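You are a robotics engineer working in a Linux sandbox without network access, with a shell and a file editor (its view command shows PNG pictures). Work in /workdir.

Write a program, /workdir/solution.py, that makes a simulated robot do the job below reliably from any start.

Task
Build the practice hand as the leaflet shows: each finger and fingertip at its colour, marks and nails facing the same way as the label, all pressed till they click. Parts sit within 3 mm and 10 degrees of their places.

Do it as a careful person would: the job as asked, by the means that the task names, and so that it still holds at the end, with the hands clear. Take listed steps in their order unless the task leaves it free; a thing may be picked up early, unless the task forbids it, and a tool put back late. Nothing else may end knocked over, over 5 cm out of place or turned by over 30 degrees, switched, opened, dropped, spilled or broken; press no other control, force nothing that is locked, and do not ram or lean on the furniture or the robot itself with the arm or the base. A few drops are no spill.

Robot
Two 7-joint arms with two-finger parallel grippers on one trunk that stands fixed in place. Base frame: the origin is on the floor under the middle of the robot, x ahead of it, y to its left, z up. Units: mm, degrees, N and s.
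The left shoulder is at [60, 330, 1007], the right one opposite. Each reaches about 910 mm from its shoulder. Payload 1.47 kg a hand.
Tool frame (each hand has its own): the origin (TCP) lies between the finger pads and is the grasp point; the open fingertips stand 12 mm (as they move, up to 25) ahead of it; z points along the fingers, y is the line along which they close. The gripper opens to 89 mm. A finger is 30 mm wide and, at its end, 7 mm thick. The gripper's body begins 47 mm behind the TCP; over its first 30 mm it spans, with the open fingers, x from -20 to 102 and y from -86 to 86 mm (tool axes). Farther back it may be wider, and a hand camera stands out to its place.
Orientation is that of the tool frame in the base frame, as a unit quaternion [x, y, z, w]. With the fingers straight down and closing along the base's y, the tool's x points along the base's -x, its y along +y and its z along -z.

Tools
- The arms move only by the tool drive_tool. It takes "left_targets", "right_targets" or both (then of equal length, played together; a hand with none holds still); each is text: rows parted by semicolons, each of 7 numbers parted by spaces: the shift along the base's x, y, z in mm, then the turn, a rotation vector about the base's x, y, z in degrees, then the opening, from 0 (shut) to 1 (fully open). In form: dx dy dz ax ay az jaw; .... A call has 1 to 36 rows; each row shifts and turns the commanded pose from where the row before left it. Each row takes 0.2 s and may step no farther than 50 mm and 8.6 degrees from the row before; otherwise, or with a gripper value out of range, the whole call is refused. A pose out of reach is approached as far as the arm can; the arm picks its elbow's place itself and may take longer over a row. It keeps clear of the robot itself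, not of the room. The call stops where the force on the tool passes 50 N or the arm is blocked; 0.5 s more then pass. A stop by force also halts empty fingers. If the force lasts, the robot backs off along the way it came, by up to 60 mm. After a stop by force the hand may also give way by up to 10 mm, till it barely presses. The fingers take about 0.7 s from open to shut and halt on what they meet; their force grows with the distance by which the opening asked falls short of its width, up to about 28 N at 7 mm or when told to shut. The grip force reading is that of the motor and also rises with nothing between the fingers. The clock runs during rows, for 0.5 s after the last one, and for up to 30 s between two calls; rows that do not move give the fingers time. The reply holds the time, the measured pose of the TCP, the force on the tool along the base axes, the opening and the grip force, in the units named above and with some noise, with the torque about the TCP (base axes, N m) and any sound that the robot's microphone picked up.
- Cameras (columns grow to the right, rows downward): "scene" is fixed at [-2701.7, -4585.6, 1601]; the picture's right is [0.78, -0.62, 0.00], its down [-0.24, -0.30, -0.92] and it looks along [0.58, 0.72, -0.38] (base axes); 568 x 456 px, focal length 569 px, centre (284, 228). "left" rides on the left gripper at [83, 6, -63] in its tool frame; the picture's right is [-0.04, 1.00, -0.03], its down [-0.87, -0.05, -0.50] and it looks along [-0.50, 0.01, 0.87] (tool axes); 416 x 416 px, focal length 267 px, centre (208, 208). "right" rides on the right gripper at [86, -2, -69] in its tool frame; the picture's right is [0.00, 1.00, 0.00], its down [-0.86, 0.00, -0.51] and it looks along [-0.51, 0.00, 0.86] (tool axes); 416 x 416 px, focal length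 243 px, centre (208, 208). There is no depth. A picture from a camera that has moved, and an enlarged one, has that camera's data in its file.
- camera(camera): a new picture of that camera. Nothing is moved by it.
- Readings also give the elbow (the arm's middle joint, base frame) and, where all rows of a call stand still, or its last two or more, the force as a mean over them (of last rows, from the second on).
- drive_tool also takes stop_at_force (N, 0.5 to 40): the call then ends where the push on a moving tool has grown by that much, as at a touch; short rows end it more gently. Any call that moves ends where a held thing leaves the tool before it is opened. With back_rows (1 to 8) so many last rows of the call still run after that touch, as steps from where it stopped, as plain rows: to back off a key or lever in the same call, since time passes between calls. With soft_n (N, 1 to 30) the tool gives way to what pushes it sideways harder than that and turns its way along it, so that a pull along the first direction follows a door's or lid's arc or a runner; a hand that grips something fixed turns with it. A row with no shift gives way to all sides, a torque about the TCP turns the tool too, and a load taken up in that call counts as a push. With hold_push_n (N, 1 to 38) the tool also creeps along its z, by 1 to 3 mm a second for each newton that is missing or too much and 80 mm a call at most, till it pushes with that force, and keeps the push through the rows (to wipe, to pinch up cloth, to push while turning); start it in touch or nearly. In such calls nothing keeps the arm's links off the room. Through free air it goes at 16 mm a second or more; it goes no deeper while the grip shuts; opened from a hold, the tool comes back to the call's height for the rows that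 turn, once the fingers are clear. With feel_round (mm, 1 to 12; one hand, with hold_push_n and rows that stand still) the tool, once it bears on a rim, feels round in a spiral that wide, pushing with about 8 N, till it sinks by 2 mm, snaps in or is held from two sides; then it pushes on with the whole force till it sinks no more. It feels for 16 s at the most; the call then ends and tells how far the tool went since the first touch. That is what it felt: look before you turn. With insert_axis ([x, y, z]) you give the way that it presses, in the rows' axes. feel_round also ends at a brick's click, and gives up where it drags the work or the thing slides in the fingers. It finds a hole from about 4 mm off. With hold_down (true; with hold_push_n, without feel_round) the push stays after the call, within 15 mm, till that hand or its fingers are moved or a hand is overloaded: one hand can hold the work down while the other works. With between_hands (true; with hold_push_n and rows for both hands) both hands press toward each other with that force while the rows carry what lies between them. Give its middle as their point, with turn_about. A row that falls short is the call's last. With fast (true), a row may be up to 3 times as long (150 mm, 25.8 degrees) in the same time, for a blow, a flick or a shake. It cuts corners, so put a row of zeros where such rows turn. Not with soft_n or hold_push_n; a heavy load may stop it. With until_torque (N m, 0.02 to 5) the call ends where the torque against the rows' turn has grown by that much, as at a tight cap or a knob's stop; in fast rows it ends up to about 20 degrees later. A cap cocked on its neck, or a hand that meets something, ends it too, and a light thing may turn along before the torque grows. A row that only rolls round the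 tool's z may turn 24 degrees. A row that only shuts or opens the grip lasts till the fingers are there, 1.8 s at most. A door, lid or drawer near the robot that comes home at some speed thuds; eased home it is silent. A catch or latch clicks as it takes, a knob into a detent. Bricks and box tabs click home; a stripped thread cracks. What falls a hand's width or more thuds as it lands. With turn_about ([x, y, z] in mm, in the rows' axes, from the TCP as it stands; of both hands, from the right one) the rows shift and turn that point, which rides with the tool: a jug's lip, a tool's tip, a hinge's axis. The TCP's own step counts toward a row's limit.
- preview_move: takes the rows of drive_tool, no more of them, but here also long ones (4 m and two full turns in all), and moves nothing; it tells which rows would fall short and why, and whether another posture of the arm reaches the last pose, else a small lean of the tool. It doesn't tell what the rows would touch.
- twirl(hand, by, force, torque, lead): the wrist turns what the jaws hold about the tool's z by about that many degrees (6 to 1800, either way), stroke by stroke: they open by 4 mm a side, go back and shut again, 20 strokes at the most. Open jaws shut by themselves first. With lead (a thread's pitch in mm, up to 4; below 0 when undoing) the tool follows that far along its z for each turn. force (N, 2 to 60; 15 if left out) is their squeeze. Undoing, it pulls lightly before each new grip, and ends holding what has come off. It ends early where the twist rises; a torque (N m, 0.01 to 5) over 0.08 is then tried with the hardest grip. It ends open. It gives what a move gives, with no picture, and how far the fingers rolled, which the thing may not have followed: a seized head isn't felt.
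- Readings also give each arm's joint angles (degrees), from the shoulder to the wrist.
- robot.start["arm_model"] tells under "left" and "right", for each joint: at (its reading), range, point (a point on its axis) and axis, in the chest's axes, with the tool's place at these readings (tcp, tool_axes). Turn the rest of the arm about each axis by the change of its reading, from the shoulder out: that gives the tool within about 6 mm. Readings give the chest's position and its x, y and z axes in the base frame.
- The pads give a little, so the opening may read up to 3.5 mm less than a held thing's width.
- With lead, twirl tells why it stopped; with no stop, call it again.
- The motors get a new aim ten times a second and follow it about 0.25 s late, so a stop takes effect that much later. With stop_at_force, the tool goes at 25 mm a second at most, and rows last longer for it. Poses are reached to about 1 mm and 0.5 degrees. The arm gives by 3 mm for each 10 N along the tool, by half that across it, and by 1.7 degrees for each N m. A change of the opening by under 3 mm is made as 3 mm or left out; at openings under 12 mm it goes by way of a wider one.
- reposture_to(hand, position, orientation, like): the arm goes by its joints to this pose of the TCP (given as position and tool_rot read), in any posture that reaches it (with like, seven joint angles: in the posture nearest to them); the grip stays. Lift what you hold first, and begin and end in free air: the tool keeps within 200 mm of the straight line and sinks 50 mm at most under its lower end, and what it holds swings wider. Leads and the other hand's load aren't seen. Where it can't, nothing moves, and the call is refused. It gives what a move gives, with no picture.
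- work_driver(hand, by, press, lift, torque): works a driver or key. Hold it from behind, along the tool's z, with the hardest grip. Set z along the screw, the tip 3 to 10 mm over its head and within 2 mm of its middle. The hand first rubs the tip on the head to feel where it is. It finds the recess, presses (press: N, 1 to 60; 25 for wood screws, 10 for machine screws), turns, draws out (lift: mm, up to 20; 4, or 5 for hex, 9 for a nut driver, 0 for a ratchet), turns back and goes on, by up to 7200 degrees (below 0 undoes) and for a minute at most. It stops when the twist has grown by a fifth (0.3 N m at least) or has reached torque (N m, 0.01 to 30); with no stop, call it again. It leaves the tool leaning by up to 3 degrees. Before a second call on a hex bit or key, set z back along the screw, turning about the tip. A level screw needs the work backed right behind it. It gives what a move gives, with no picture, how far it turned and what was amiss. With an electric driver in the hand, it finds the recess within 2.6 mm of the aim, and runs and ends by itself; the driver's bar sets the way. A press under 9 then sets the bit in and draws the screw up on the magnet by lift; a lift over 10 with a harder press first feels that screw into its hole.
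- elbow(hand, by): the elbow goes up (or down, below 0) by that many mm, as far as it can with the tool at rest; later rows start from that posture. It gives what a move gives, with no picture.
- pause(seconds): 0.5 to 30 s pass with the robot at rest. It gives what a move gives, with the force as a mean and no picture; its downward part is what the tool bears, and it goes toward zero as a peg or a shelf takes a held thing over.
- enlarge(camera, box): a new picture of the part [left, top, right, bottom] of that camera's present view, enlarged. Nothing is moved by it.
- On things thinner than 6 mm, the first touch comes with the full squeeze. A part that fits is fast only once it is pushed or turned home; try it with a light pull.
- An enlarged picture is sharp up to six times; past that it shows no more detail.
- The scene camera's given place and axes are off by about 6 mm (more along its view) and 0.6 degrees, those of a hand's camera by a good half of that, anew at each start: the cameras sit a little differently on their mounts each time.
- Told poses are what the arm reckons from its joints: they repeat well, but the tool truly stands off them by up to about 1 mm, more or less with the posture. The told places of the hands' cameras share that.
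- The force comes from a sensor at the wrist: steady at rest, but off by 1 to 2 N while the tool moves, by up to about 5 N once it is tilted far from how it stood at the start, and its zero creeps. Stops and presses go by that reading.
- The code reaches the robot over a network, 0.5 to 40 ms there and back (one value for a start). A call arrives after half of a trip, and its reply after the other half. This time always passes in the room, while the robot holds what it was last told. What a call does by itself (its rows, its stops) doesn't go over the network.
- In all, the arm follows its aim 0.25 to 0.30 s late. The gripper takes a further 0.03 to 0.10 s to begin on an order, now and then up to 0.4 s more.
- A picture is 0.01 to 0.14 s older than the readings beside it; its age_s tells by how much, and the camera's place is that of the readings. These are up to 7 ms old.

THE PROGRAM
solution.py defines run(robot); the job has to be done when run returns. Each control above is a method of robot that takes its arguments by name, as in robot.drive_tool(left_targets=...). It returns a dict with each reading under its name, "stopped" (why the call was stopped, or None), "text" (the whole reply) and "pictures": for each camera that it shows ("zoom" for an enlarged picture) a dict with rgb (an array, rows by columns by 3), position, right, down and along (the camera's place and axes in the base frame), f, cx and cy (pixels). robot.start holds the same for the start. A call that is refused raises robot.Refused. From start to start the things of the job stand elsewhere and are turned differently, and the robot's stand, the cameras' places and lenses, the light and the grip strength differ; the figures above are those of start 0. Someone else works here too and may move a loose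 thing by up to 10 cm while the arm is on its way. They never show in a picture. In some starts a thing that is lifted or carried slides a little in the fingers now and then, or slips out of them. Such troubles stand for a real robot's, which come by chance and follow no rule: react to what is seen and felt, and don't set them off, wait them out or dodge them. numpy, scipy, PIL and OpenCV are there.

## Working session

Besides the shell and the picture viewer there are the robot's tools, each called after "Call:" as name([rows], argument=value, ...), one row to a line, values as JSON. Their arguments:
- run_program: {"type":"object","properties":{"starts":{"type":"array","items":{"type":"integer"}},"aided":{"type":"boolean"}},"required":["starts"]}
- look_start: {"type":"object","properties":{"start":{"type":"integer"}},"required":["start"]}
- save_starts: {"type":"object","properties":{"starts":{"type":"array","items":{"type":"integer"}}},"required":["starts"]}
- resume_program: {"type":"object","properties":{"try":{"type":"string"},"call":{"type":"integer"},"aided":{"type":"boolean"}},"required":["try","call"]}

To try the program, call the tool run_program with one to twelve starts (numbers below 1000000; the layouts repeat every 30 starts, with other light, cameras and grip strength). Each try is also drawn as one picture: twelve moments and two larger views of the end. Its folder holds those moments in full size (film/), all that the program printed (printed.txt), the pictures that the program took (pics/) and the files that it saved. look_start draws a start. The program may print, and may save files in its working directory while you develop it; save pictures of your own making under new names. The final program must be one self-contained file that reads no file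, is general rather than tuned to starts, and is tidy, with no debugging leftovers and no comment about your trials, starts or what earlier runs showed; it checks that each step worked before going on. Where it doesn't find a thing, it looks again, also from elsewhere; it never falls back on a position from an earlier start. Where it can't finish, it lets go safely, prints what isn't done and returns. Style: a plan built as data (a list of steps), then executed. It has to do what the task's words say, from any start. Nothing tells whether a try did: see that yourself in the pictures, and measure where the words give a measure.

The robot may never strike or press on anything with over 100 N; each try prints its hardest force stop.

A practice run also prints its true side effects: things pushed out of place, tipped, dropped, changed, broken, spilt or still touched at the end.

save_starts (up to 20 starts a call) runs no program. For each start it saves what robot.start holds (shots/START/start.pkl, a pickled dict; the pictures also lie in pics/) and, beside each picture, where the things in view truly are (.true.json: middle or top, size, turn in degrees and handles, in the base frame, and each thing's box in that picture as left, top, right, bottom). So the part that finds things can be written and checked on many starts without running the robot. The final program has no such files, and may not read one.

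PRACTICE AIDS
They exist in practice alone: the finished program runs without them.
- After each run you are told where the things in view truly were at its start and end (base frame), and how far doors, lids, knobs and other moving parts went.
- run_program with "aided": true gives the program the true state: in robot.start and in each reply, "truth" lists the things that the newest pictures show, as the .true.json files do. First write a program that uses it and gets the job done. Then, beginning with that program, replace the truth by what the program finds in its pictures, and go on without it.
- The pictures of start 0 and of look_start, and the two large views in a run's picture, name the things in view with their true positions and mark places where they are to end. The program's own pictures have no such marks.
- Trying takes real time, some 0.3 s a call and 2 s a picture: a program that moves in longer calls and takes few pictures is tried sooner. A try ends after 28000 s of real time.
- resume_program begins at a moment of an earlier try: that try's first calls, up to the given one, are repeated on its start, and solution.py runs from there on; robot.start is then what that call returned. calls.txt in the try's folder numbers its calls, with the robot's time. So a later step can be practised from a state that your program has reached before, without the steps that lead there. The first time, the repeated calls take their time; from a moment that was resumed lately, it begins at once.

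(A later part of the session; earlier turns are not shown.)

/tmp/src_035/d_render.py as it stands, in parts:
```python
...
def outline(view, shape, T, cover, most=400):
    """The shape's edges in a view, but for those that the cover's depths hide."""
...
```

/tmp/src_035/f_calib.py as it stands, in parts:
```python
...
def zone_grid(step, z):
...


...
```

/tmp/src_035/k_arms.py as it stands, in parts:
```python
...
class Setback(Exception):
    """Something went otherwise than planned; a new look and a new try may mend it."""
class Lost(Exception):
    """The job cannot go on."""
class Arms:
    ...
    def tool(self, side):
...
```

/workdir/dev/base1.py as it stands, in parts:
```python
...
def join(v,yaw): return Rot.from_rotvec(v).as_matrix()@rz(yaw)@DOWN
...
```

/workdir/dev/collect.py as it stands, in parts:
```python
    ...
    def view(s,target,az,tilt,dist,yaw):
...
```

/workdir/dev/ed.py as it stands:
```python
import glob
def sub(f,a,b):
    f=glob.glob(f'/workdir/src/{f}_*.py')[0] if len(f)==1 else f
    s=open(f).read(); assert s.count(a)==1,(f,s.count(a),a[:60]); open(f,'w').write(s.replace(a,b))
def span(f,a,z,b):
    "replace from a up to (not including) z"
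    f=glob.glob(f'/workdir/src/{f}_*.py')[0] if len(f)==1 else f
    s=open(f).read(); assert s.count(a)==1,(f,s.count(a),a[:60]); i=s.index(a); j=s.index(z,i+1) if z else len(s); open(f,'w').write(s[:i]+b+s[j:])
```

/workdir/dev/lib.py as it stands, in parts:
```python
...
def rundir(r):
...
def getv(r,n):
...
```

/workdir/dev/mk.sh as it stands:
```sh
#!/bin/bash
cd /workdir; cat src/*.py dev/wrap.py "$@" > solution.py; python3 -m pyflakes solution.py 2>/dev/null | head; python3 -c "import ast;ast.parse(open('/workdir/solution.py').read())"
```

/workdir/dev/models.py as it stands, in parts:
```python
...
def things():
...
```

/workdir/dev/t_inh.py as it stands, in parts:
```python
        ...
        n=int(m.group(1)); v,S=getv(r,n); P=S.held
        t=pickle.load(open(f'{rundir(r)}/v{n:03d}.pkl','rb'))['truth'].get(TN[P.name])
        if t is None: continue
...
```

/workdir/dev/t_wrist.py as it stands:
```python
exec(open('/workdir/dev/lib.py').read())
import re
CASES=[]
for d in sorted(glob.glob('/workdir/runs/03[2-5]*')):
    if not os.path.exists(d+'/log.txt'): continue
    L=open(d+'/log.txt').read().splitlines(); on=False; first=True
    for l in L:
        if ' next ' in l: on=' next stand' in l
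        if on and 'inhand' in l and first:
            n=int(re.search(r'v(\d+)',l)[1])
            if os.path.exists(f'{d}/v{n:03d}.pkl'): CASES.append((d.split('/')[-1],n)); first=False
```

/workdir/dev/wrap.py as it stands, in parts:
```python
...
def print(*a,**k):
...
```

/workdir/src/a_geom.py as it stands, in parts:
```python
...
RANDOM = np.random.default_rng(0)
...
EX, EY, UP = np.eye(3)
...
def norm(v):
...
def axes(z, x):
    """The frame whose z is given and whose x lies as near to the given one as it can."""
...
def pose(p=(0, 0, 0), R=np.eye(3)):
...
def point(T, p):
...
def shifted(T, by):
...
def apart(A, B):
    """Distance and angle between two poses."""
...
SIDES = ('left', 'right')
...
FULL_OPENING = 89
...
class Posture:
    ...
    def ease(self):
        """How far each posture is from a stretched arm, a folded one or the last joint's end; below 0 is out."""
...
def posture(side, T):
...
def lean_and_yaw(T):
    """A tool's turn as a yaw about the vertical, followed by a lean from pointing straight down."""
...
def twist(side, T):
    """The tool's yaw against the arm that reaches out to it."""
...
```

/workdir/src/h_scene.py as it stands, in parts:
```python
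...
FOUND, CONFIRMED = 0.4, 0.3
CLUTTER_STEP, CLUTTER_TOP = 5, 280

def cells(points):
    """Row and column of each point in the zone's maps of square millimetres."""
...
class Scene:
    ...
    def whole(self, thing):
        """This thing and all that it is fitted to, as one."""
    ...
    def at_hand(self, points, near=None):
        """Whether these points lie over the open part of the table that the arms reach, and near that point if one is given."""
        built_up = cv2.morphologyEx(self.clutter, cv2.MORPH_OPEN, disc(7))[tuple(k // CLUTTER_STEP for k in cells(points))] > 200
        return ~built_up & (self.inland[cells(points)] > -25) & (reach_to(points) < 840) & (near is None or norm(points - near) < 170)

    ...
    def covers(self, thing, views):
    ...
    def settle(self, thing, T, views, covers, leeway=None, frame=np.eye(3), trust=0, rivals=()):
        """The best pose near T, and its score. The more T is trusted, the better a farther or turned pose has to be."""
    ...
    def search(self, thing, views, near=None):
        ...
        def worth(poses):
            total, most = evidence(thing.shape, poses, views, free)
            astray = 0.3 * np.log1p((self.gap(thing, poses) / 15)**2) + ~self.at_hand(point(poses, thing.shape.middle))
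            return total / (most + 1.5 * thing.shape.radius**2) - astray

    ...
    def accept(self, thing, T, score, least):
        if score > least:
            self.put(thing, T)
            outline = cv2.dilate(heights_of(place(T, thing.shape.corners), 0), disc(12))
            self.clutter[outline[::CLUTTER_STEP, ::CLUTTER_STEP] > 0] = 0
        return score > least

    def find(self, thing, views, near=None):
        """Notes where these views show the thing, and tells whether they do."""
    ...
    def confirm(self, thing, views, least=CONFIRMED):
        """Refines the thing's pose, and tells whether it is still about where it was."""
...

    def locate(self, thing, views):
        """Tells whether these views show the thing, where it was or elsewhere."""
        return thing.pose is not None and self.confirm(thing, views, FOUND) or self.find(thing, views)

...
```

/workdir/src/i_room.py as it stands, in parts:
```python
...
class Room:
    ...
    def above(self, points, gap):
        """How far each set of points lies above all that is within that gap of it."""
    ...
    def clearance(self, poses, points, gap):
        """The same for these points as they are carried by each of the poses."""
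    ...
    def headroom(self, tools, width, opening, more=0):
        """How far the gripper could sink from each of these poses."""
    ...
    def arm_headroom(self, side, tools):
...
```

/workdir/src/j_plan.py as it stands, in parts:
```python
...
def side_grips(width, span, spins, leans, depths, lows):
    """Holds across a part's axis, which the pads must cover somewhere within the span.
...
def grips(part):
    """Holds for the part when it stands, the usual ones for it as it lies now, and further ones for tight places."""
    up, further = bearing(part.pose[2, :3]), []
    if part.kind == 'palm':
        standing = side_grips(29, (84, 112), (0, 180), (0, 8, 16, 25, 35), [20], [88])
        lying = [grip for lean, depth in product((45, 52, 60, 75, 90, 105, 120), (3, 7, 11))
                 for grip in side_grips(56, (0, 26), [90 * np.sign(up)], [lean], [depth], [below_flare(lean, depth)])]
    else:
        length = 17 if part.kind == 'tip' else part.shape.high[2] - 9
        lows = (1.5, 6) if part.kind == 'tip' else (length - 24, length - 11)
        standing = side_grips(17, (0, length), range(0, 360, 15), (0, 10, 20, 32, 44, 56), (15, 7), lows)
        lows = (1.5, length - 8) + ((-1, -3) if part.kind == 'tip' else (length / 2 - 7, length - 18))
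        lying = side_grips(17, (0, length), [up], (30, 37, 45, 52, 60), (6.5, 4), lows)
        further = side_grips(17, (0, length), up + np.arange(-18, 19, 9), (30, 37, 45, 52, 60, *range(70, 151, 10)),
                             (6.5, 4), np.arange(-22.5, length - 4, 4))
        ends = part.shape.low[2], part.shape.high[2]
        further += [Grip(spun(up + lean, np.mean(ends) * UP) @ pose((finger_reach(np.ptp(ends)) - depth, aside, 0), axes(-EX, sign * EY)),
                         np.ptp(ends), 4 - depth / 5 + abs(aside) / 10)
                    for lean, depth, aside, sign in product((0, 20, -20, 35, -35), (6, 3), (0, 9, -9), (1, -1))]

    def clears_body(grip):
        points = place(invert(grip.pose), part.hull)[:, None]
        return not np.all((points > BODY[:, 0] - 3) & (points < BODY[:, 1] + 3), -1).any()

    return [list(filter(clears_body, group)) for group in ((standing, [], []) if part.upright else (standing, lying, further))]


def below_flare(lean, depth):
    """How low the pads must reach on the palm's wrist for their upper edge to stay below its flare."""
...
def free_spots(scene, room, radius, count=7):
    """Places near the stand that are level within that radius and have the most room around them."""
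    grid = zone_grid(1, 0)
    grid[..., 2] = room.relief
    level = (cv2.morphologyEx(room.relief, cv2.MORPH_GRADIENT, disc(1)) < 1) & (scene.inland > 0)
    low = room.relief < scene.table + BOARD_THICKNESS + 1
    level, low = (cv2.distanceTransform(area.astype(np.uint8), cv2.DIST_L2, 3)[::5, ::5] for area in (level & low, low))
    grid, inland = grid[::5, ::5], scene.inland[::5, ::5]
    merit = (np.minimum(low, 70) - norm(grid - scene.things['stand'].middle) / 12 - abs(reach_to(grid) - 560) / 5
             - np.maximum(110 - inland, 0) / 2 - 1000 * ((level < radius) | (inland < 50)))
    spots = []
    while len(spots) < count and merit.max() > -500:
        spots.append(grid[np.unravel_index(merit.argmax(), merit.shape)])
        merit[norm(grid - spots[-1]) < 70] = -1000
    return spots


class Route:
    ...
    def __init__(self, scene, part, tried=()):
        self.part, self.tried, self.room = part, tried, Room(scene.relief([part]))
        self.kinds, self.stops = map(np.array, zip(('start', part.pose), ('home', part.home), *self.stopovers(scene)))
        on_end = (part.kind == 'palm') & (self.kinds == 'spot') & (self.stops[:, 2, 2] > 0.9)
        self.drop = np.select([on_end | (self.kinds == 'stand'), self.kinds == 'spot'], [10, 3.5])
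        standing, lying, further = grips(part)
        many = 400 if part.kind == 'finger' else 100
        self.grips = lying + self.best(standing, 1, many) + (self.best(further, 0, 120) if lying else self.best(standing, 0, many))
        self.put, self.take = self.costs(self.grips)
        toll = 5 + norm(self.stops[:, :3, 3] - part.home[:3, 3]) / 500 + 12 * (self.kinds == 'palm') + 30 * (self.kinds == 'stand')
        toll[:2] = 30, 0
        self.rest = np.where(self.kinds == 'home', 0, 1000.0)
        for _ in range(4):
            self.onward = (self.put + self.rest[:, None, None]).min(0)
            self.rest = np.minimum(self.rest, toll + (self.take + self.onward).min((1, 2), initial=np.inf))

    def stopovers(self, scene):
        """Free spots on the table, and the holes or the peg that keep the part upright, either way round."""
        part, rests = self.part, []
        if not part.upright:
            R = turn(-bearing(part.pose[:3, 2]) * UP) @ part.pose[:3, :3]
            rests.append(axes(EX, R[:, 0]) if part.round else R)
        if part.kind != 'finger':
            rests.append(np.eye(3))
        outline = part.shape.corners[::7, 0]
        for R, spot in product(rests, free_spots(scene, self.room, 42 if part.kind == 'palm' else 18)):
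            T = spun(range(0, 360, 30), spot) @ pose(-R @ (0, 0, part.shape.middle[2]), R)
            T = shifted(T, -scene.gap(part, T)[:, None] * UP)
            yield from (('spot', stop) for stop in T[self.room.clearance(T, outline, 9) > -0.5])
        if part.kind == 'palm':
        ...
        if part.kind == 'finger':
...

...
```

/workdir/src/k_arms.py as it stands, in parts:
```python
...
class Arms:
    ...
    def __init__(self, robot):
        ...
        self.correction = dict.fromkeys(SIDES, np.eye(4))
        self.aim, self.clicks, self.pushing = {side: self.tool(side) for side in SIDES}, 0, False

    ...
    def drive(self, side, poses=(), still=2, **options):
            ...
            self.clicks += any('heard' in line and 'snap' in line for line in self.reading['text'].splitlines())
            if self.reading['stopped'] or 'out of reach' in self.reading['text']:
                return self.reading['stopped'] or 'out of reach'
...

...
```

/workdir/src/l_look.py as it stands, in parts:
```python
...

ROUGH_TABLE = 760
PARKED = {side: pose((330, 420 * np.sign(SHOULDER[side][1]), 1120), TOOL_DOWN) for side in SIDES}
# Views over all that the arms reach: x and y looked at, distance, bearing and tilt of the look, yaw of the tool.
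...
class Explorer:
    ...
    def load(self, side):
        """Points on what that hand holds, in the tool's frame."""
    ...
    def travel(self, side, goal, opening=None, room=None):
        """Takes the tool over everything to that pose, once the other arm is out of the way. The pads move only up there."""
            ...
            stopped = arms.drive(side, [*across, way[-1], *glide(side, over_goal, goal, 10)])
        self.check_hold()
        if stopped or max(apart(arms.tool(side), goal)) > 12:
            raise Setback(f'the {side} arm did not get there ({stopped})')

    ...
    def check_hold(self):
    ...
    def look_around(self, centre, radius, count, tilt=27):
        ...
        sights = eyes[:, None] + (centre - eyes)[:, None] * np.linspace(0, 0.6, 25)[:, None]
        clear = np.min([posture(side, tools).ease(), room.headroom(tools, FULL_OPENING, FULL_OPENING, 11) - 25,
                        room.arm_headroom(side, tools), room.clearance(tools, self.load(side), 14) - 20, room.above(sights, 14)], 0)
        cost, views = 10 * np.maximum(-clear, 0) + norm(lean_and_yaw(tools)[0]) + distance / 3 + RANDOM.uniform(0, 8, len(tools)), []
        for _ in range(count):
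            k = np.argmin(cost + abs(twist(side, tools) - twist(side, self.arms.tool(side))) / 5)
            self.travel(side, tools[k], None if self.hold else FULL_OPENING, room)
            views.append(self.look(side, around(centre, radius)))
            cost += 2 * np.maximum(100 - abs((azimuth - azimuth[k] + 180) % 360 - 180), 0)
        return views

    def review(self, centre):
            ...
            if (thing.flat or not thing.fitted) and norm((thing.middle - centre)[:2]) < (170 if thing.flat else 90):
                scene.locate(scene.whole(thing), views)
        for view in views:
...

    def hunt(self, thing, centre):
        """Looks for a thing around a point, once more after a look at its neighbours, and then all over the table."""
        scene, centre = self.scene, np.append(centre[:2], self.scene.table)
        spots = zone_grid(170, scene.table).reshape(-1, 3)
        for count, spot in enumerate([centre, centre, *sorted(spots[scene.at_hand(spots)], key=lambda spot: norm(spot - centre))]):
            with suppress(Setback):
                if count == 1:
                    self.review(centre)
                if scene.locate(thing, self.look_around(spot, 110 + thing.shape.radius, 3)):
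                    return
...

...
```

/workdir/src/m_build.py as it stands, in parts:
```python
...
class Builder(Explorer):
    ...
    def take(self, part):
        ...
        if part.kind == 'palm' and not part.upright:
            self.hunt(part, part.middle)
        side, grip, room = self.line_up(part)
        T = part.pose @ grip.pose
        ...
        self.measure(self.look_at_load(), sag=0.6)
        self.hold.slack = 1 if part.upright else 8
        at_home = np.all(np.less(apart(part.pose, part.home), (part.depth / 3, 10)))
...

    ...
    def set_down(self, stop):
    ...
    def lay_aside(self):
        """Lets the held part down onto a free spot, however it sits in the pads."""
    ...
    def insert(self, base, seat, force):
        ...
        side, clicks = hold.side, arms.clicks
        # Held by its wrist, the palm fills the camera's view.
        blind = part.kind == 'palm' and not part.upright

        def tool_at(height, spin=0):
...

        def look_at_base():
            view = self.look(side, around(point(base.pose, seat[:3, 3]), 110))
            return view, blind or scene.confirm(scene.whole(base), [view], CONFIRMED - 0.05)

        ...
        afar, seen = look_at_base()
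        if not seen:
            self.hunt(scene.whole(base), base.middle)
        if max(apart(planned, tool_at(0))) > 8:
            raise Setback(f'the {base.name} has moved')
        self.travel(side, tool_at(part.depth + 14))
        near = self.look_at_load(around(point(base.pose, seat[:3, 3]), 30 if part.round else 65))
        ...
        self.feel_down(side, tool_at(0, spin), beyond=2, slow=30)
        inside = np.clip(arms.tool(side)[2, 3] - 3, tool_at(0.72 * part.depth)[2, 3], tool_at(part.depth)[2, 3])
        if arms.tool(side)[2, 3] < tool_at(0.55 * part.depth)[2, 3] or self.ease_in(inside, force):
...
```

View /workdir/pics/m.png

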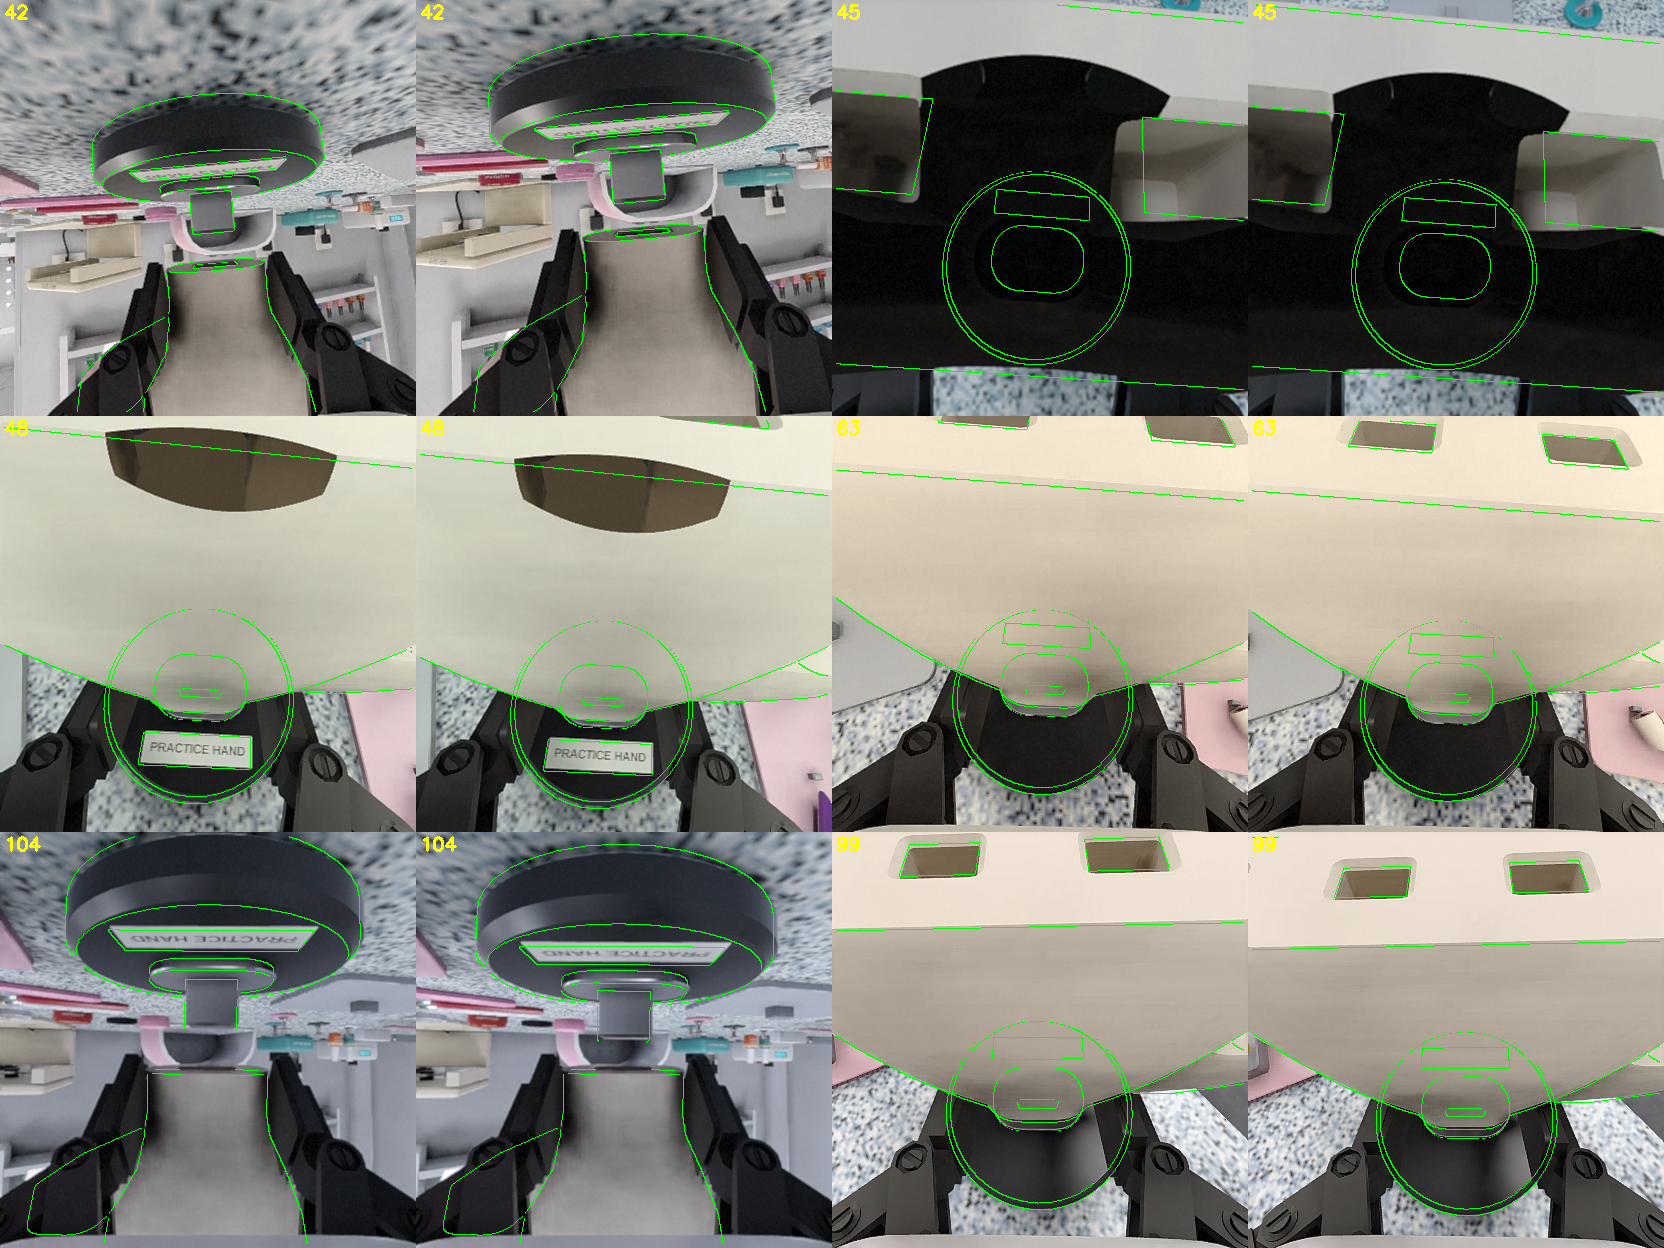

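```bash
cd /workdir && export OMP_NUM_THREADS=1 && cat > /tmp/t1.py <<'EOF'
exec(open('/workdir/dev/t_wrist.py').read())
d=pickle.load(open(f'{rundir(CASES[0][0])}/v{CASES[0][1]:03d}.pkl','rb'))
print(d['truth'].get('plastic palm')); print(d['truth'].get('practice hand stand'))
for r,n in CASES:
    v,S=getv(r,n); st=S.things['stand']; cov=S.covers(st,[v])
    g=v.st['hold'][1]
    out=[]
    for by in [(0,0,0),(10,0,0),(0,10,0),(-10,0,0),(0,-10,0),(30,0,0),(0,30,0),(-30,0,0),(0,-30,0)]:
        T0=shifted(st.pose,np.array(by,float))
        T,q=S.settle(st,T0,[v],cov,trust=0.015)
        out.append('%.2f/%2.0f'%(q,apart(T,T0)[0]))
    print(r,n,'%.2f'%g[2,0],' '.join(out))
EOF
python3 /tmp/t1.py
```

```text
{'name': 'plastic palm', 'centre': [646.0, 268.0, 871.0], 'size': [126.0, 38.0, 112.0], 'yaw': 111.0, 'tilt': 0, 'foot_top_z': [814.0, 927.0]}
{'name': 'practice hand stand', 'centre': [640.0, 282.0, 777.0], 'size': [124.0, 124.0, 46.0], 'yaw': -67.0, 'tilt': 0, 'foot_top_z': [754.0, 800.0]}
034_start42 21 -0.80 0.37/ 1 0.38/ 9 0.37/10 0.37/11 0.33/ 8 0.38/29 0.16/ 8 0.06/ 1 0.12/ 6
034_start45 30 0.77 0.00/ 0 0.00/ 0 0.00/ 0 0.00/ 0 0.05/ 3 0.00/ 0 0.00/ 0 -0.00/ 0 -0.03/17
034_start46 26 -0.69 0.26/ 1 0.25/11 0.25/10 0.25/ 9 0.27/ 9 0.05/ 2 0.05/ 0 0.02/ 2 0.03/ 2
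034_start47 27 0.87 0.42/ 1 0.42/10 0.40/10 0.29/ 8 0.43/10 0.13/ 1 0.25/19 0.07/11 0.15/ 1
034_start48 21 0.87 0.60/ 1 0.59/10 0.57/11 0.36/ 9 0.60/ 9 0.18/ 5 0.05/ 2 -0.04/ 8 0.24/10
034_start63 21 0.87 0.44/ 2 0.44/11 0.44/11 0.44/10 0.43/ 9 0.11/ 2 0.13/ 1 0.07/ 9 0.18/ 4
034_start64 27 -0.78 0.31/ 1 0.30/ 9 0.29/11 0.29/11 0.31/ 9 0.09/ 1 0.11/ 0 0.07/14 0.04/ 8
034_start65 24 0.87 0.53/ 1 0.53/ 9 0.29/ 7 0.52/11 0.54/10 0.09/ 1 -0.03/ 2 0.07/13 0.16/ 7
034_start66 30 0.87 0.42/ 2 0.41/ 9 0.41/ 9 0.16/ 8 0.41/11 0.15/ 8 0.12/ 2 0.09/ 9 0.19/ 9
034_start68 24 0.87 0.40/ 1 0.40/10 0.41/10 0.42/10 0.41/10 0.14/ 9 0.22/14 0.08/ 9 0.13/ 1
034_start74 27 -0.78 0.39/ 1 0.38/10 0.37/ 9 0.38/11 0.39/11 0.06/ 2 0.13/ 5 0.06/ 4 0.13/10
035_start100 33 -0.79 0.47/ 2 0.46/ 8 0.46/10 0.45/12 0.45/10 0.10/ 5 0.12/ 0 -0.00/ 2 0.14/ 5
035_start104 30 -0.79 0.41/ 2 0.42/11 0.42/ 9 0.41/ 9 0.41/11 0.04/ 6 0.12/ 8 0.06/ 5 0.12/ 3
035_start106 28 -0.67 0.27/ 1 0.26/10 0.26/11 0.25/10 0.25/ 9 0.09/ 6 0.09/ 1 0.06/ 5 0.07/ 1
035_start107 27 0.87 0.41/ 1 0.41/ 9 0.42/10 0.41/11 0.42/10 0.12/ 4 0.13/ 8 0.07/ 2 0.17/ 1
035_start75 24 0.86 0.42/ 1 0.43/ 9 0.26/ 9 0.42/11 0.41/10 0.19/ 1 0.11/14 0.10/ 9 0.00/ 1
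035_start90 21 0.86 0.47/ 1 0.46/10 0.46/10 0.34/ 9 0.48/10 0.14/ 8 0.16/ 0 0.07/ 1 0.18/ 8
035_start91 21 0.80 0.16/ 1 0.16/10 0.06/ 8 0.16/10 0.13/10 0.02/ 3 -0.05/ 2 -0.02/ 3 0.12/ 8
035_start97 27 -0.69 0.42/ 1 0.42/ 9 0.42/10 0.42/11 0.42/10 0.07/ 3 0.11/ 9 0.07/ 5 0.17/14
035_start99 21 0.87 0.45/ 0 0.46/10 0.47/10 0.45/10 0.21/ 3 0.20/16 0.09/ 7 0.14/ 1 0.22/18
```

```bash
cd /workdir && export OMP_NUM_THREADS=1 && cat > /tmp/t2.py <<'EOF'
exec(open('/workdir/dev/t_wrist.py').read())
np.set_printoptions(precision=1,suppress=True,linewidth=200,sign=' ')
for r,n in CASES:
    v,S=getv(r,n); P=S.held; cov=S.covers(P,[v]); g=v.st['hold'][1]; E=v.load[0].pose
    t=pickle.load(open(f'{rundir(r)}/v{n:03d}.pkl','rb'))['truth'].get('plastic palm')
    if not t: print(r,'no truth'); continue
    F=axes(v.tool[:3,1],UP)
    def rep(T): return '%s t%4.1f'%((point(T,P.shape.middle)-t['centre'])@F, np.degrees(np.arcsin(T[:3,2]@F[:,1])))
    T1,q1=S.settle(P,E,[v],cov,(4,8,1,8,8,4),F,trust=0.025)
    sh=copy(P.shape); sh.middle=point(g,12*UP)*UP
    P2=replace(P,shape=sh)
    T2,q2=S.settle(P2,E,[v],cov,(2,2,1,3,3,5),F,trust=0.025)
    print(r[:3],r[9:].rjust(3),'%5.2f'%g[2,0],'tilt%2d'%t['tilt'],'|',rep(E),'|',rep(T1),'%.2f'%q1,'|',rep(T2),'%.2f'%q2)
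EOF
python3 /tmp/t2.py
```

```text
034  42 -0.80 tilt 0 | [-0.9  0.3 -0.4] t 0.2 | [-0.7  0.7 -0.2] t 0.2 0.45 | [-0.7  0.4 -0.2] t 0.1 0.44
034  45  0.77 tilt 1 | [-1.9 -0.8  2.7] t 0.1 | [-2.1 -4.   2.2] t 3.3 0.23 | [-1.8 -2.8  2.5] t 2.1 0.22
034  46 -0.69 tilt 1 | [-0.2 -1.1 -1.5] t-0.0 | [-0.1 -1.7 -0.9] t-0.2 0.33 | [-0.2 -1.2 -1. ] t 0.2 0.32
034  47  0.87 tilt 1 | [-1.5  0.1  1.1] t 0.3 | [-1.8 -0.2  1. ] t 0.3 0.50 | [-1.7 -0.3  1. ] t 0.3 0.50
034  48  0.87 tilt 1 | [-0.8 -0.2  1.6] t-0.0 | [-0.5 -0.2  1.5] t-0.0 0.48 | [-0.6 -0.2  1.6] t-0.1 0.46
034  63  0.87 tilt 1 | [-2.  -0.1  0.9] t 0.3 | [-2.2 -0.5  0.9] t-0.5 0.57 | [-2.3 -0.5  0.8] t-0.6 0.58
034  64 -0.78 tilt 0 | [-1.   0.7 -0.4] t-0.2 | [-1.2  1.1  0.3] t-0.0 0.37 | [-2.2 -0.7  0.3] t-1.3 0.34
034  65  0.87 tilt 1 | [-1.  -1.1  0.4] t-0.0 | [-0.9 -1.5  0.6] t 0.1 0.49 | [-0.9 -1.5  0.5] t 0.1 0.49
034  66  0.87 tilt 1 | [-0.4  0.1 -0.3] t 0.4 | [-0.6 -0.3 -0.2] t 0.4 0.52 | [-0.5 -0.2 -0.1] t 0.4 0.52
034  68  0.87 tilt 1 | [ 0.3 -1.6  2.2] t 0.3 | [ 0.4 -1.6  2.4] t 0.4 0.53 | [ 0.4 -1.6  1.9] t 0.4 0.53
034  74 -0.78 tilt 0 | [-0.9  2.2  0.2] t-0.1 | [-0.3  6.9 -0.5] t 0.4 0.44 | [-0.5  2.9  0.1] t 0.1 0.48
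035 100 -0.79 tilt 1 | [-1.  -0.4 -1.1] t-0.1 | [-0.4  3.1 -0.9] t-0.1 0.46 | [-0.6  0.2 -1. ] t-0.0 0.43
035 104 -0.79 tilt 3 | [ 1.1 -2.7 -0.8] t-0.1 | [-0.6 14.4 -0.4] t-2.2 0.27 | [ 1.4 -4.6 -0.4] t-2.0 0.24
035 106 -0.67 tilt 2 | [-0.  -2.7 -1.5] t-0.0 | [ 0.1 -2.4 -0.4] t-0.7 0.27 | [ 0.1 -4.1 -0.3] t-1.2 0.25
035 107  0.87 tilt 1 | [-1.  -1.9 -0. ] t-0.1 | [-0.5 -2.   0. ] t 0.5 0.44 | [-0.4 -1.9 -0.5] t 0.7 0.48
035  75  0.86 tilt 0 | [-1.3  0.4  0.5] t 0.1 | [-1.5  0.2  0.5] t-0.1 0.57 | [-1.4  0.3  0.4] t-0.1 0.57
035  90  0.86 tilt 0 | [-0.2 -0.6  0.9] t 0.2 | [ 0.1 -0.5  1. ] t 0.1 0.52 | [ 0.  -0.5  0.9] t 0.0 0.54
035  91  0.80 tilt30 | [14.9 21.3 -0.8] t 0.1 | [ 5.3 13.7 -0.2] t-5.1 0.16 | [13.9 23.3 -0.7] t-2.2 0.12
035  97 -0.69 tilt 2 | [-1.3  1.8 -1.5] t 0.1 | [ 0.5  4.1 -2.2] t-2.6 0.39 | [ 0.4  0.5 -1.4] t-1.9 0.39
035  99  0.87 tilt 1 | [-0.6  0.2  1.4] t-0.1 | [-0.7 -0.1  1.6] t-0.3 0.61 | [-0.9 -0.1  1.4] t-0.4 0.61
```

```bash
cd /workdir && grep -h "STOP None" runs/03[456]_*/log.txt | sed 's/^ *[0-9]* c[0-9]* *//; s/[0-9.]\+/N/g' | cut -c1-130 | sort | uniq -c | sort -rn | head; grep -c "STOP None" runs/03[456]_*/log.txt | grep -v ":0" | tr '\n' ' '; echo; grep -h "did not get there" runs/03[456]_*/log.txt | sed 's/^ *[0-9]* c[0-9]* *//; s/[0-9.]\+/N/g' | cut -c1-130 | sort | uniq -c | sort -rn | head;  grep -c "did not get there" runs/03[456]_*/log.txt | grep -v ":0" | tr '\n' ' '
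```

```text
     19 STOP None stopped in row N (left hand): it sank and bears again, or is held from two sides; the commanded pose is now the measured
      9 STOP None stopped in row N (left hand): the held thing left the tool; the commanded pose is now the measured one
      7 STOP None stopped in row N (left hand): the force on the tool passed its limit at N N (the readings are from after the stop); the 
      6 STOP None stopped in row N (right hand): the held thing left the tool; the commanded pose is now the measured one
      4 STOP None stopped in row N (left hand): the arm was blocked (forearm on something outside); the commanded pose is now the measured
      3 STOP None stopped in row N (right hand): it sank and bears again, or is held from two sides; the commanded pose is now the measure
      1 STOP None stopped in row N (left hand): the arm was blocked (hand on something outside); the commanded pose is now the measured on
runs/034_start42/log.txt:4 runs/034_start43/log.txt:1 runs/034_start45/log.txt:1 runs/034_start46/log.txt:6 runs/034_start47/log.txt:2 runs/034_start63/log.txt:1 runs/034_start64/log.txt:2 runs/034_start65/log.txt:1 runs/034_start68/log.txt:5 runs/034_start74/log.txt:3 runs/035_start101/log.txt:1 runs/035_start104/log.txt:1 runs/035_start106/log.txt:4 runs/035_start107/log.txt:3 runs/035_start109/log.txt:2 runs/035_start90/log.txt:2 runs/035_start91/log.txt:1 runs/035_start92/log.txt:1 runs/035_start97/log.txt:2 runs/036_start64/log.txt:1 runs/036_start97/log.txt:5 
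     16 SETBACK the left arm did not get there (None)
     12 SETBACK the right arm did not get there (None)
      7 SETBACK the left arm did not get there (stopped in row N (left hand): the force on the tool passed its limit at N N (the readings 
      1 SETBACK the left arm did not get there (stopped in row N (left hand): the arm was blocked (hand on something outside); the command
runs/035_start106/log.txt:5 runs/035_start92/log.txt:1 runs/036_start97/log.txt:30 
```

```bash
cd /workdir && grep -h "STOP [0-9]" runs/03[456]_*/log.txt | sed 's/^ *[0-9]* c[0-9]* *//; s/[0-9.]\+/N/g' | cut -c1-150 | sort | uniq -c | sort -rn | head -5
cat > /tmp/e1.py <<'EOF'
exec(open('/workdir/dev/ed.py').read())
# planner
sub('j',"""        lying = [grip for lean, depth in product((45, 52, 60, 75, 90, 105, 120), (3, 7, 11))
                 for grip in side_grips(56, (0, 26), [90 * np.sign(up)], [lean], [depth], [below_flare(lean, depth)])]
""","""        # The palm is carried best with the camera high up and well away from it.
        lying = [replace(grip, cost=grip.cost + 30 * np.clip(0.86 - grip.pose[2, 0], 0, 0.2))
                 for lean, depth in product((45, 52, 60, 75, 90, 105, 120), (3, 7, 11))
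                 for grip in side_grips(56, (0, 26), [90 * np.sign(up)], [lean], [depth], [below_flare(lean, depth)])]
""")
sub('j',"(inland < 50)","(inland < 32 + radius)")
sub('j',"""        on_end = (part.kind == 'palm') & (self.kinds == 'spot') & (self.stops[:, 2, 2] > 0.9)
        self.drop = np.select([on_end | (self.kinds == 'stand'), self.kinds == 'spot'], [10, 3.5])
""","""        self.drop = np.select([self.kinds == 'stand', self.kinds == 'spot'], [10, 3.5])
""")
sub('j'," + 30 * (self.kinds == 'stand')","")
sub('j',"if part.kind != 'finger':\n            rests","if part.kind == 'tip':\n            rests")
# scene
sub('h',"norm(points - near) < 170)","norm((points - near)[..., :2]) < 135)")
sub('h',"~self.at_hand(point(poses, thing.shape.middle))","~self.at_hand(point(poses, thing.shape.middle), near)")
sub('h',"CLUTTER_STEP, CLUTTER_TOP = 5, 280","CLUTTER_STEP, CLUTTER_TALL, CLUTTER_TOP = 5, 200, 280")
sub('h',"for k in cells(points))] > 200","for k in cells(points))] > CLUTTER_TALL")
sub('h',"self.clutter[outline[::CLUTTER_STEP, ::CLUTTER_STEP] > 0] = 0","self.clutter[(outline[::CLUTTER_STEP, ::CLUTTER_STEP] > 0) & (self.clutter < CLUTTER_TALL)] = 0")
sub('h','''    def locate(self, thing, views):
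        """Tells whether these views show the thing, where it was or elsewhere."""
        return thing.pose is not None and self.confirm(thing, views, FOUND) or self.find(thing, views)''','''    def locate(self, thing, views, near):
        """Tells whether these views show the thing, where it was or else near that point."""
        return thing.pose is not None and self.confirm(thing, views, FOUND) or self.find(thing, views, near)''')
# looking
sub('l',"scene.locate(scene.whole(thing), views)","scene.locate(scene.whole(thing), views, thing.middle)")
sub('l',"zone_grid(170, scene.table)","zone_grid(150, scene.table)")
sub('l',"110 + thing.shape.radius, 3)):","110 + thing.shape.radius, 3), spot):")
span('l',"        clear = np.min([posture(side, tools).ease(), room.headroom(tools, FULL","            self.travel(side, tools[k]",
"""        clear = np.min([posture(side, tools).ease(), room.headroom(tools, FULL_OPENING, FULL_OPENING, 11) - 25,
                        room.arm_headroom(side, tools), room.clearance(tools, self.load(side), 14) - 20], 0)
        if clear.max() < -15:
            raise Setback('there is no room to look there')
        cost = 10 * np.maximum(-np.minimum(clear, room.above(sights, 14)), 0) + np.where(clear < -15, np.inf, 0)
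        cost, views = cost + norm(lean_and_yaw(tools)[0]) + distance / 3 + RANDOM.uniform(0, 8, len(tools)), []
        for _ in range(count):
            k = np.argmin(cost + abs(twist(side, tools) - twist(side, self.arms.tool(side))) / 5)
""")
sub('l',"""        self.check_hold()
        if stopped or max(""","""        if arms.knocks > MOST_KNOCKS:
            raise Lost('the arm keeps meeting things that the cameras did not show')
        self.check_hold()
        if stopped or max(""")
sub('l',"ROUGH_TABLE = 760\n","ROUGH_TABLE, MOST_KNOCKS = 760, 3\n")
sub('k',"self.aim, self.clicks, self.pushing = {side: self.tool(side) for side in SIDES}, 0, False","self.aim = {side: self.tool(side) for side in SIDES}\n        self.clicks, self.knocks, self.pushing = 0, 0, False")
sub('k',"""            if self.reading['stopped'] or 'out of reach'""","""            self.knocks += any(word in str(self.reading['stopped']) for word in ('its limit', 'blocked'))
            if self.reading['stopped'] or 'out of reach'""")
# building
sub('m',"""            self.hunt(part, part.middle)
        side, grip, room""","""            for thing in part.base, part:
                self.hunt(thing, thing.middle)
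        side, grip, room""")
sub('m',"self.hold.slack = 1 if part.upright else 8","self.hold.slack = 8 if part.lying else 1")
sub('m',"        # Held by its wrist, the palm fills the camera's view.\n","        # Held by its wrist, the palm fills most of the camera's view.\n")
sub('m',"return view, blind or scene.confirm(","return view, scene.confirm(")
span('m',"        if not seen:\n","        self.travel(side, tool_at(part.depth + 14))","""        if blind and (not seen or max(apart(planned, tool_at(0))) > 6):
            self.set_down(part.pose)
            raise Setback(f'the {base.name} is not where it was')
        if not seen:
            self.hunt(scene.whole(base), base.middle)
        if max(apart(planned, tool_at(0))) > 8:
            raise Setback(f'the {base.name} has moved')
""")
sub('m',"inside = np.clip(arms.tool(side)[2, 3] - 3, tool_at(0.72 * part.depth)[2, 3], tool_at(part.depth)[2, 3])",
 "inside = np.clip(arms.tool(side)[2, 3] - (3 if part.round else 9), tool_at(min(0.72 * part.depth, 10))[2, 3], tool_at(part.depth)[2, 3])")
sub('m',"""            with suppress(Setback):
                self.lay_aside()""","""            with suppress(Setback, Lost):
                self.lay_aside()""")
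sub('m',"""            with suppress(Setback):
                self.travel(self.busy""","""            with suppress(Setback, Lost):
                self.travel(self.busy""")
EOF
python3 /tmp/e1.py && python3 dev/palm.py '03[45]' | cut -c1-260 | head -70
```

```text
      5 STOP N stopped in row N (left hand): the force on the tool changed by as much as was asked; the commanded pose now lies on the row's line, as far alon
      1 STOP N stopped in row N (right hand): the force on the tool changed by as much as was asked; the commanded pose now lies on the row's line, as far alo
034_start42 f-0.8 
    w56 lean 42[-0. -0.6 4. ] 56.0 [ 0 1 -1] stand 53low [ 0 0 -1] f19.0 p[-0.2 -0.1 -0.1]56.0 p[ 0.9 0.3 -1.7]56.0 p[-0.1 -0.4 -1.7]56.0 p[-0.1 0. -0.7]56.0  | w29 lean 0[ 5. -0. 87.7] 28.5
034_start45 
    w56 lean 43[-0. -4.6 0.9] 56.0 [ 0 1 -2] stand 50high [ 3 4 -2] f21.2 p[-0.8 -0.1 -0.6]56.0 p[-1.1 -1.4 0.4]56.0 p[ 0.1 0. -0.3]56.0 IT WOULD NOT GO IN stand 47high [ 2 3 -2] f21.5 p[ 0. -0.2 -0.4]56.0 p[-0.7 -1.5 -0.3]56.0 p[-0.3 0.1 0. ]56.0 IT WOULD NOT
034_start46 f1.1 THE PADS MET SOMETHING ON 
    w56 lean 49[-0. -2.9 -1.6] 56.1 [-1 0 1] stand 44low [0 2 0] f17.2 p[ 0.1 0.3 -12. ]56.1 p[0. 0. 0.]56.1  | w29 lean 0[-5. 0. 87.7] 28.4
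034_start47 
    w56 lean 4[-0. -6.5 12. ] 58.9 [ 1 -1 -1] spot 4high [-2 1 0] f2.1 
    w56 lean 35[-0. -2.6 5.6] 56.4 [-1 1 0] stand 60high [ 0 -1 -2] f18.3 p[ -0.5 -0.5 -10.6]56.1 p[-0.1 0. -5.8]56.1  | w29 lean 1[ 5. -0. 87.7] 28.5
034_start48 
    w56 lean 34[-0. -2.6 5.6] 55.9 [-1 0 0] stand 60high [ 0 -2 -1] f17.1 p[ 0.2 -0.4 -16.9]55.9 p[0. 0. 0.]55.9  | w29 lean 2[-5. 0. 87.7] 28.3
034_start63 
    w56 lean 35[-0. -2.6 5.6] 56.4 [1 0 0] stand 60high [ 0 -1 -2] f17.3 p[ -0.5 0.2 -18.2]56.1 p[0. 0. 0.]56.1  | w29 lean 1[-5. 0. 87.7] 28.5 THE STAND HAS MOVED
034_start64 
    w56 lean 17[ -0. -10.5 7.4] 58.1 [1 0 1] spot 17high [ 0 0 -2] f-1.1 
    w56 lean 40[-0. -0.6 4. ] 56.1 [1 0 0] stand 51low [-2 1 -2] f16.8 p[-0.4 0. -0.3]56.1 p[-0.4 -0.1 -0.1]56.1 p[ 0.5 0.3 -5.9]56.1 p[-0.1 0. -3.4]56.1  | w29 lean 2[-5. 0. 87.7] 28.4
034_start65 
    w56 lean 34[-0. -2.6 5.6] 56.4 [ 0 -1 0] stand 61high [ 0 -2 -1] f0.3  | w29 lean 0[-5. 0. 87.7] 28.4
034_start66 
    w56 lean 5[ -0. -10.5 12. ] 58.8 [0 0 0] spot 5high [-1 0 0] f0.4 
    w56 lean 37[-0. -2.6 5.6] 56.0 [1 2 0] stand 61high [ 0 0 -1]  | w29 lean 0[ 5. -0. 87.7] 28.3
034_start68 
    w56 lean 34[-0. -2.6 5.6] 56.1 [-1 0 -1] stand 60high [ 1 -2 0] f1.9  | w29 lean 1[ 5. -0. 87.7] 28.5
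034_start74 
    w56 lean 42[-0. -0.6 4. ] 55.9 [ 0 0 -2] stand 52low [ 2 0 -1] f19.0 p[ 0.2 0.4 -1. ]55.9 p[-0.8 1.1 0.1]55.9 p[ 0.3 -0.2 -0.3]55.9 IT WOULD NOT GO IN stand 52low [7 1 0] f21.2 p[-0.6 -0.2 -0.3]55.9 p[ 5.4 2.2 -2.9]55.9 p[ 0.9 0. -0.3]55.9 p[0.1 0.1 0. ]55
035_start100 
    w56 lean 19[ -0. -10.5 7.4] 58.0 [-1 0 1] spot 19low [-1 -1 1] f-3.1 
    w56 lean 39[-0. -0.6 4. ] 55.9 [-1 0 1] stand 52low [ 0 -1 -1] f17.8 p[-0.1 0.2 -2.4]55.9 p[ 0.2 -0.2 -1.1]55.9  | w29 lean 0[-5. 0. 87.7] 28.3
035_start101  | w29 lean 1[ 5. -0. 87.7] 28.5
035_start104 
    w56 lean 42[-0. -0.6 4. ] 55.9 [0 1 0] stand 52low [-5 -1 1] f19.6 p[-1.4 0. -1.7]55.9 p[-1.4 0.1 -8.4]55.9 p[ 0. 0. -1.5]55.9 p[ 0. 0. -0.1]55.9  | w29 lean 0[ 5. -0. 87.7] 28.3
035_start106 
    w56 lean 50[-0. -2.9 -1.6] 55.9 [-1 -1 0] stand 42low [ 0 4 -2] f21.7 p[-0.1 0.3 -0.5]55.6 p[ 2.3 -6.5 -4.6]55.6 p[0. 0. 0.]55.6 p[0. 0. 0.]55.6 THE LEFT ARM DID NOT GET  THE LEFT ARM DID NOT GET  THE LEFT ARM DID NOT GET  THERE WAS NO ROOM TO TAKE THE LEF
035_start107 
    w56 lean 4[ -0. -10.5 12. ] 58.3 [1 0 0] spot 5high [-1 1 0] f0.5 
    w56 lean 34[-0. -2.6 5.6] 56.0 [0 2 0] stand 61high [2 0 0] f18.0 p[ -0.2 0.2 -13.3]56.0 p[ 0.1 0.3 -3.2]56.0  | w29 lean 0[ 5. -0. 87.7] 28.4
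035_start75 
    w56 lean 34[-0. -2.6 5.6] 56.2 [ 0 1 -1] stand 60high [ 0 0 -2] f17.2 p[-0.7 0.1 -9.2]56.2 p[-0.1 -0.3 -1. ]56.2  | w29 lean 0[ 5. -0. 87.7] 28.5
035_start90 
    w56 lean 34[-0. -2.6 5.6] 56.1 [-1 1 0] stand 60high [ 1 -1 0] f17.9 p[ -0.4 -0.1 -16.2]56.1 p[-0.3 0.1 0.1]56.1  | w29 lean 1[ 5. -0. 87.7] 28.3
035_start91 
    w56 lean 42[-0. -2.6 5.6] 55.3 [-2 -6 0] stand 53high [-5 14 7] f34.5 p[ 0.5 -1.4 -3.5]52.5 p[-0.1 1.5 -2.4]0.0 THE PALM IS NO LONGER IN  THE PALM IS NO LONGER IN  
    w56 lean 41[-0. -2.6 5.6] 56.3 [-2 -2 -1] stand 60high [ 2 -1 0] f19.2 p[ 0.4 -0.6 -11.1]56.3 p[ 0.2 0. -5. ]56.3  | w29 lean 0[ 5. -0. 87.7] 28.3
035_start97 
    w56 lean 5[-0. -6.5 12. ] 59.2 [ 2 2 -1] spot 5high [1 1 0] f1.4 
    w56 lean 49[-0. -2.9 -1.6] 56.3 [ 1 2 -1] stand 44low [4 0 0] f22.6 p[ 0. -0.2 -0.5]56.3 p[ 0.5 0.3 -0.5]56.0 p[0.1 0. 0.2]56.0 IT WOULD NOT GO IN stand 41low [7 1 0] f21.7 p[-0.2 -0.1 -0.4]56.0 p[ 0.6 0.2 -0.3]56.0 p[ 0. 0.1 -0.1]56.0 IT WOULD NOT GO IN s
    w56 lean 32[-0. -2.6 5.6] 56.0 [ 1 -2 0] stand 60
035_start99 
    w56 lean 37[-0. -2.6 5.6] 56.3 [-1 0 0] stand 61high [-1 1 -1] f17.8 p[ -0.6 0. -17.6]56.0 p[-0.1 0.1 0.1]56.0  | w29 lean 0[-5. 0. 87.7] 28.5
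```

```bash
cd /workdir && dev/mk.sh && grep -n "PLAN\[" solution.py
```

```text
2071:            print(f'Stopped: {trouble}. Not done:', ', '.join(' '.join(step).replace('_', ' ') for step in PLAN[number:]))
```

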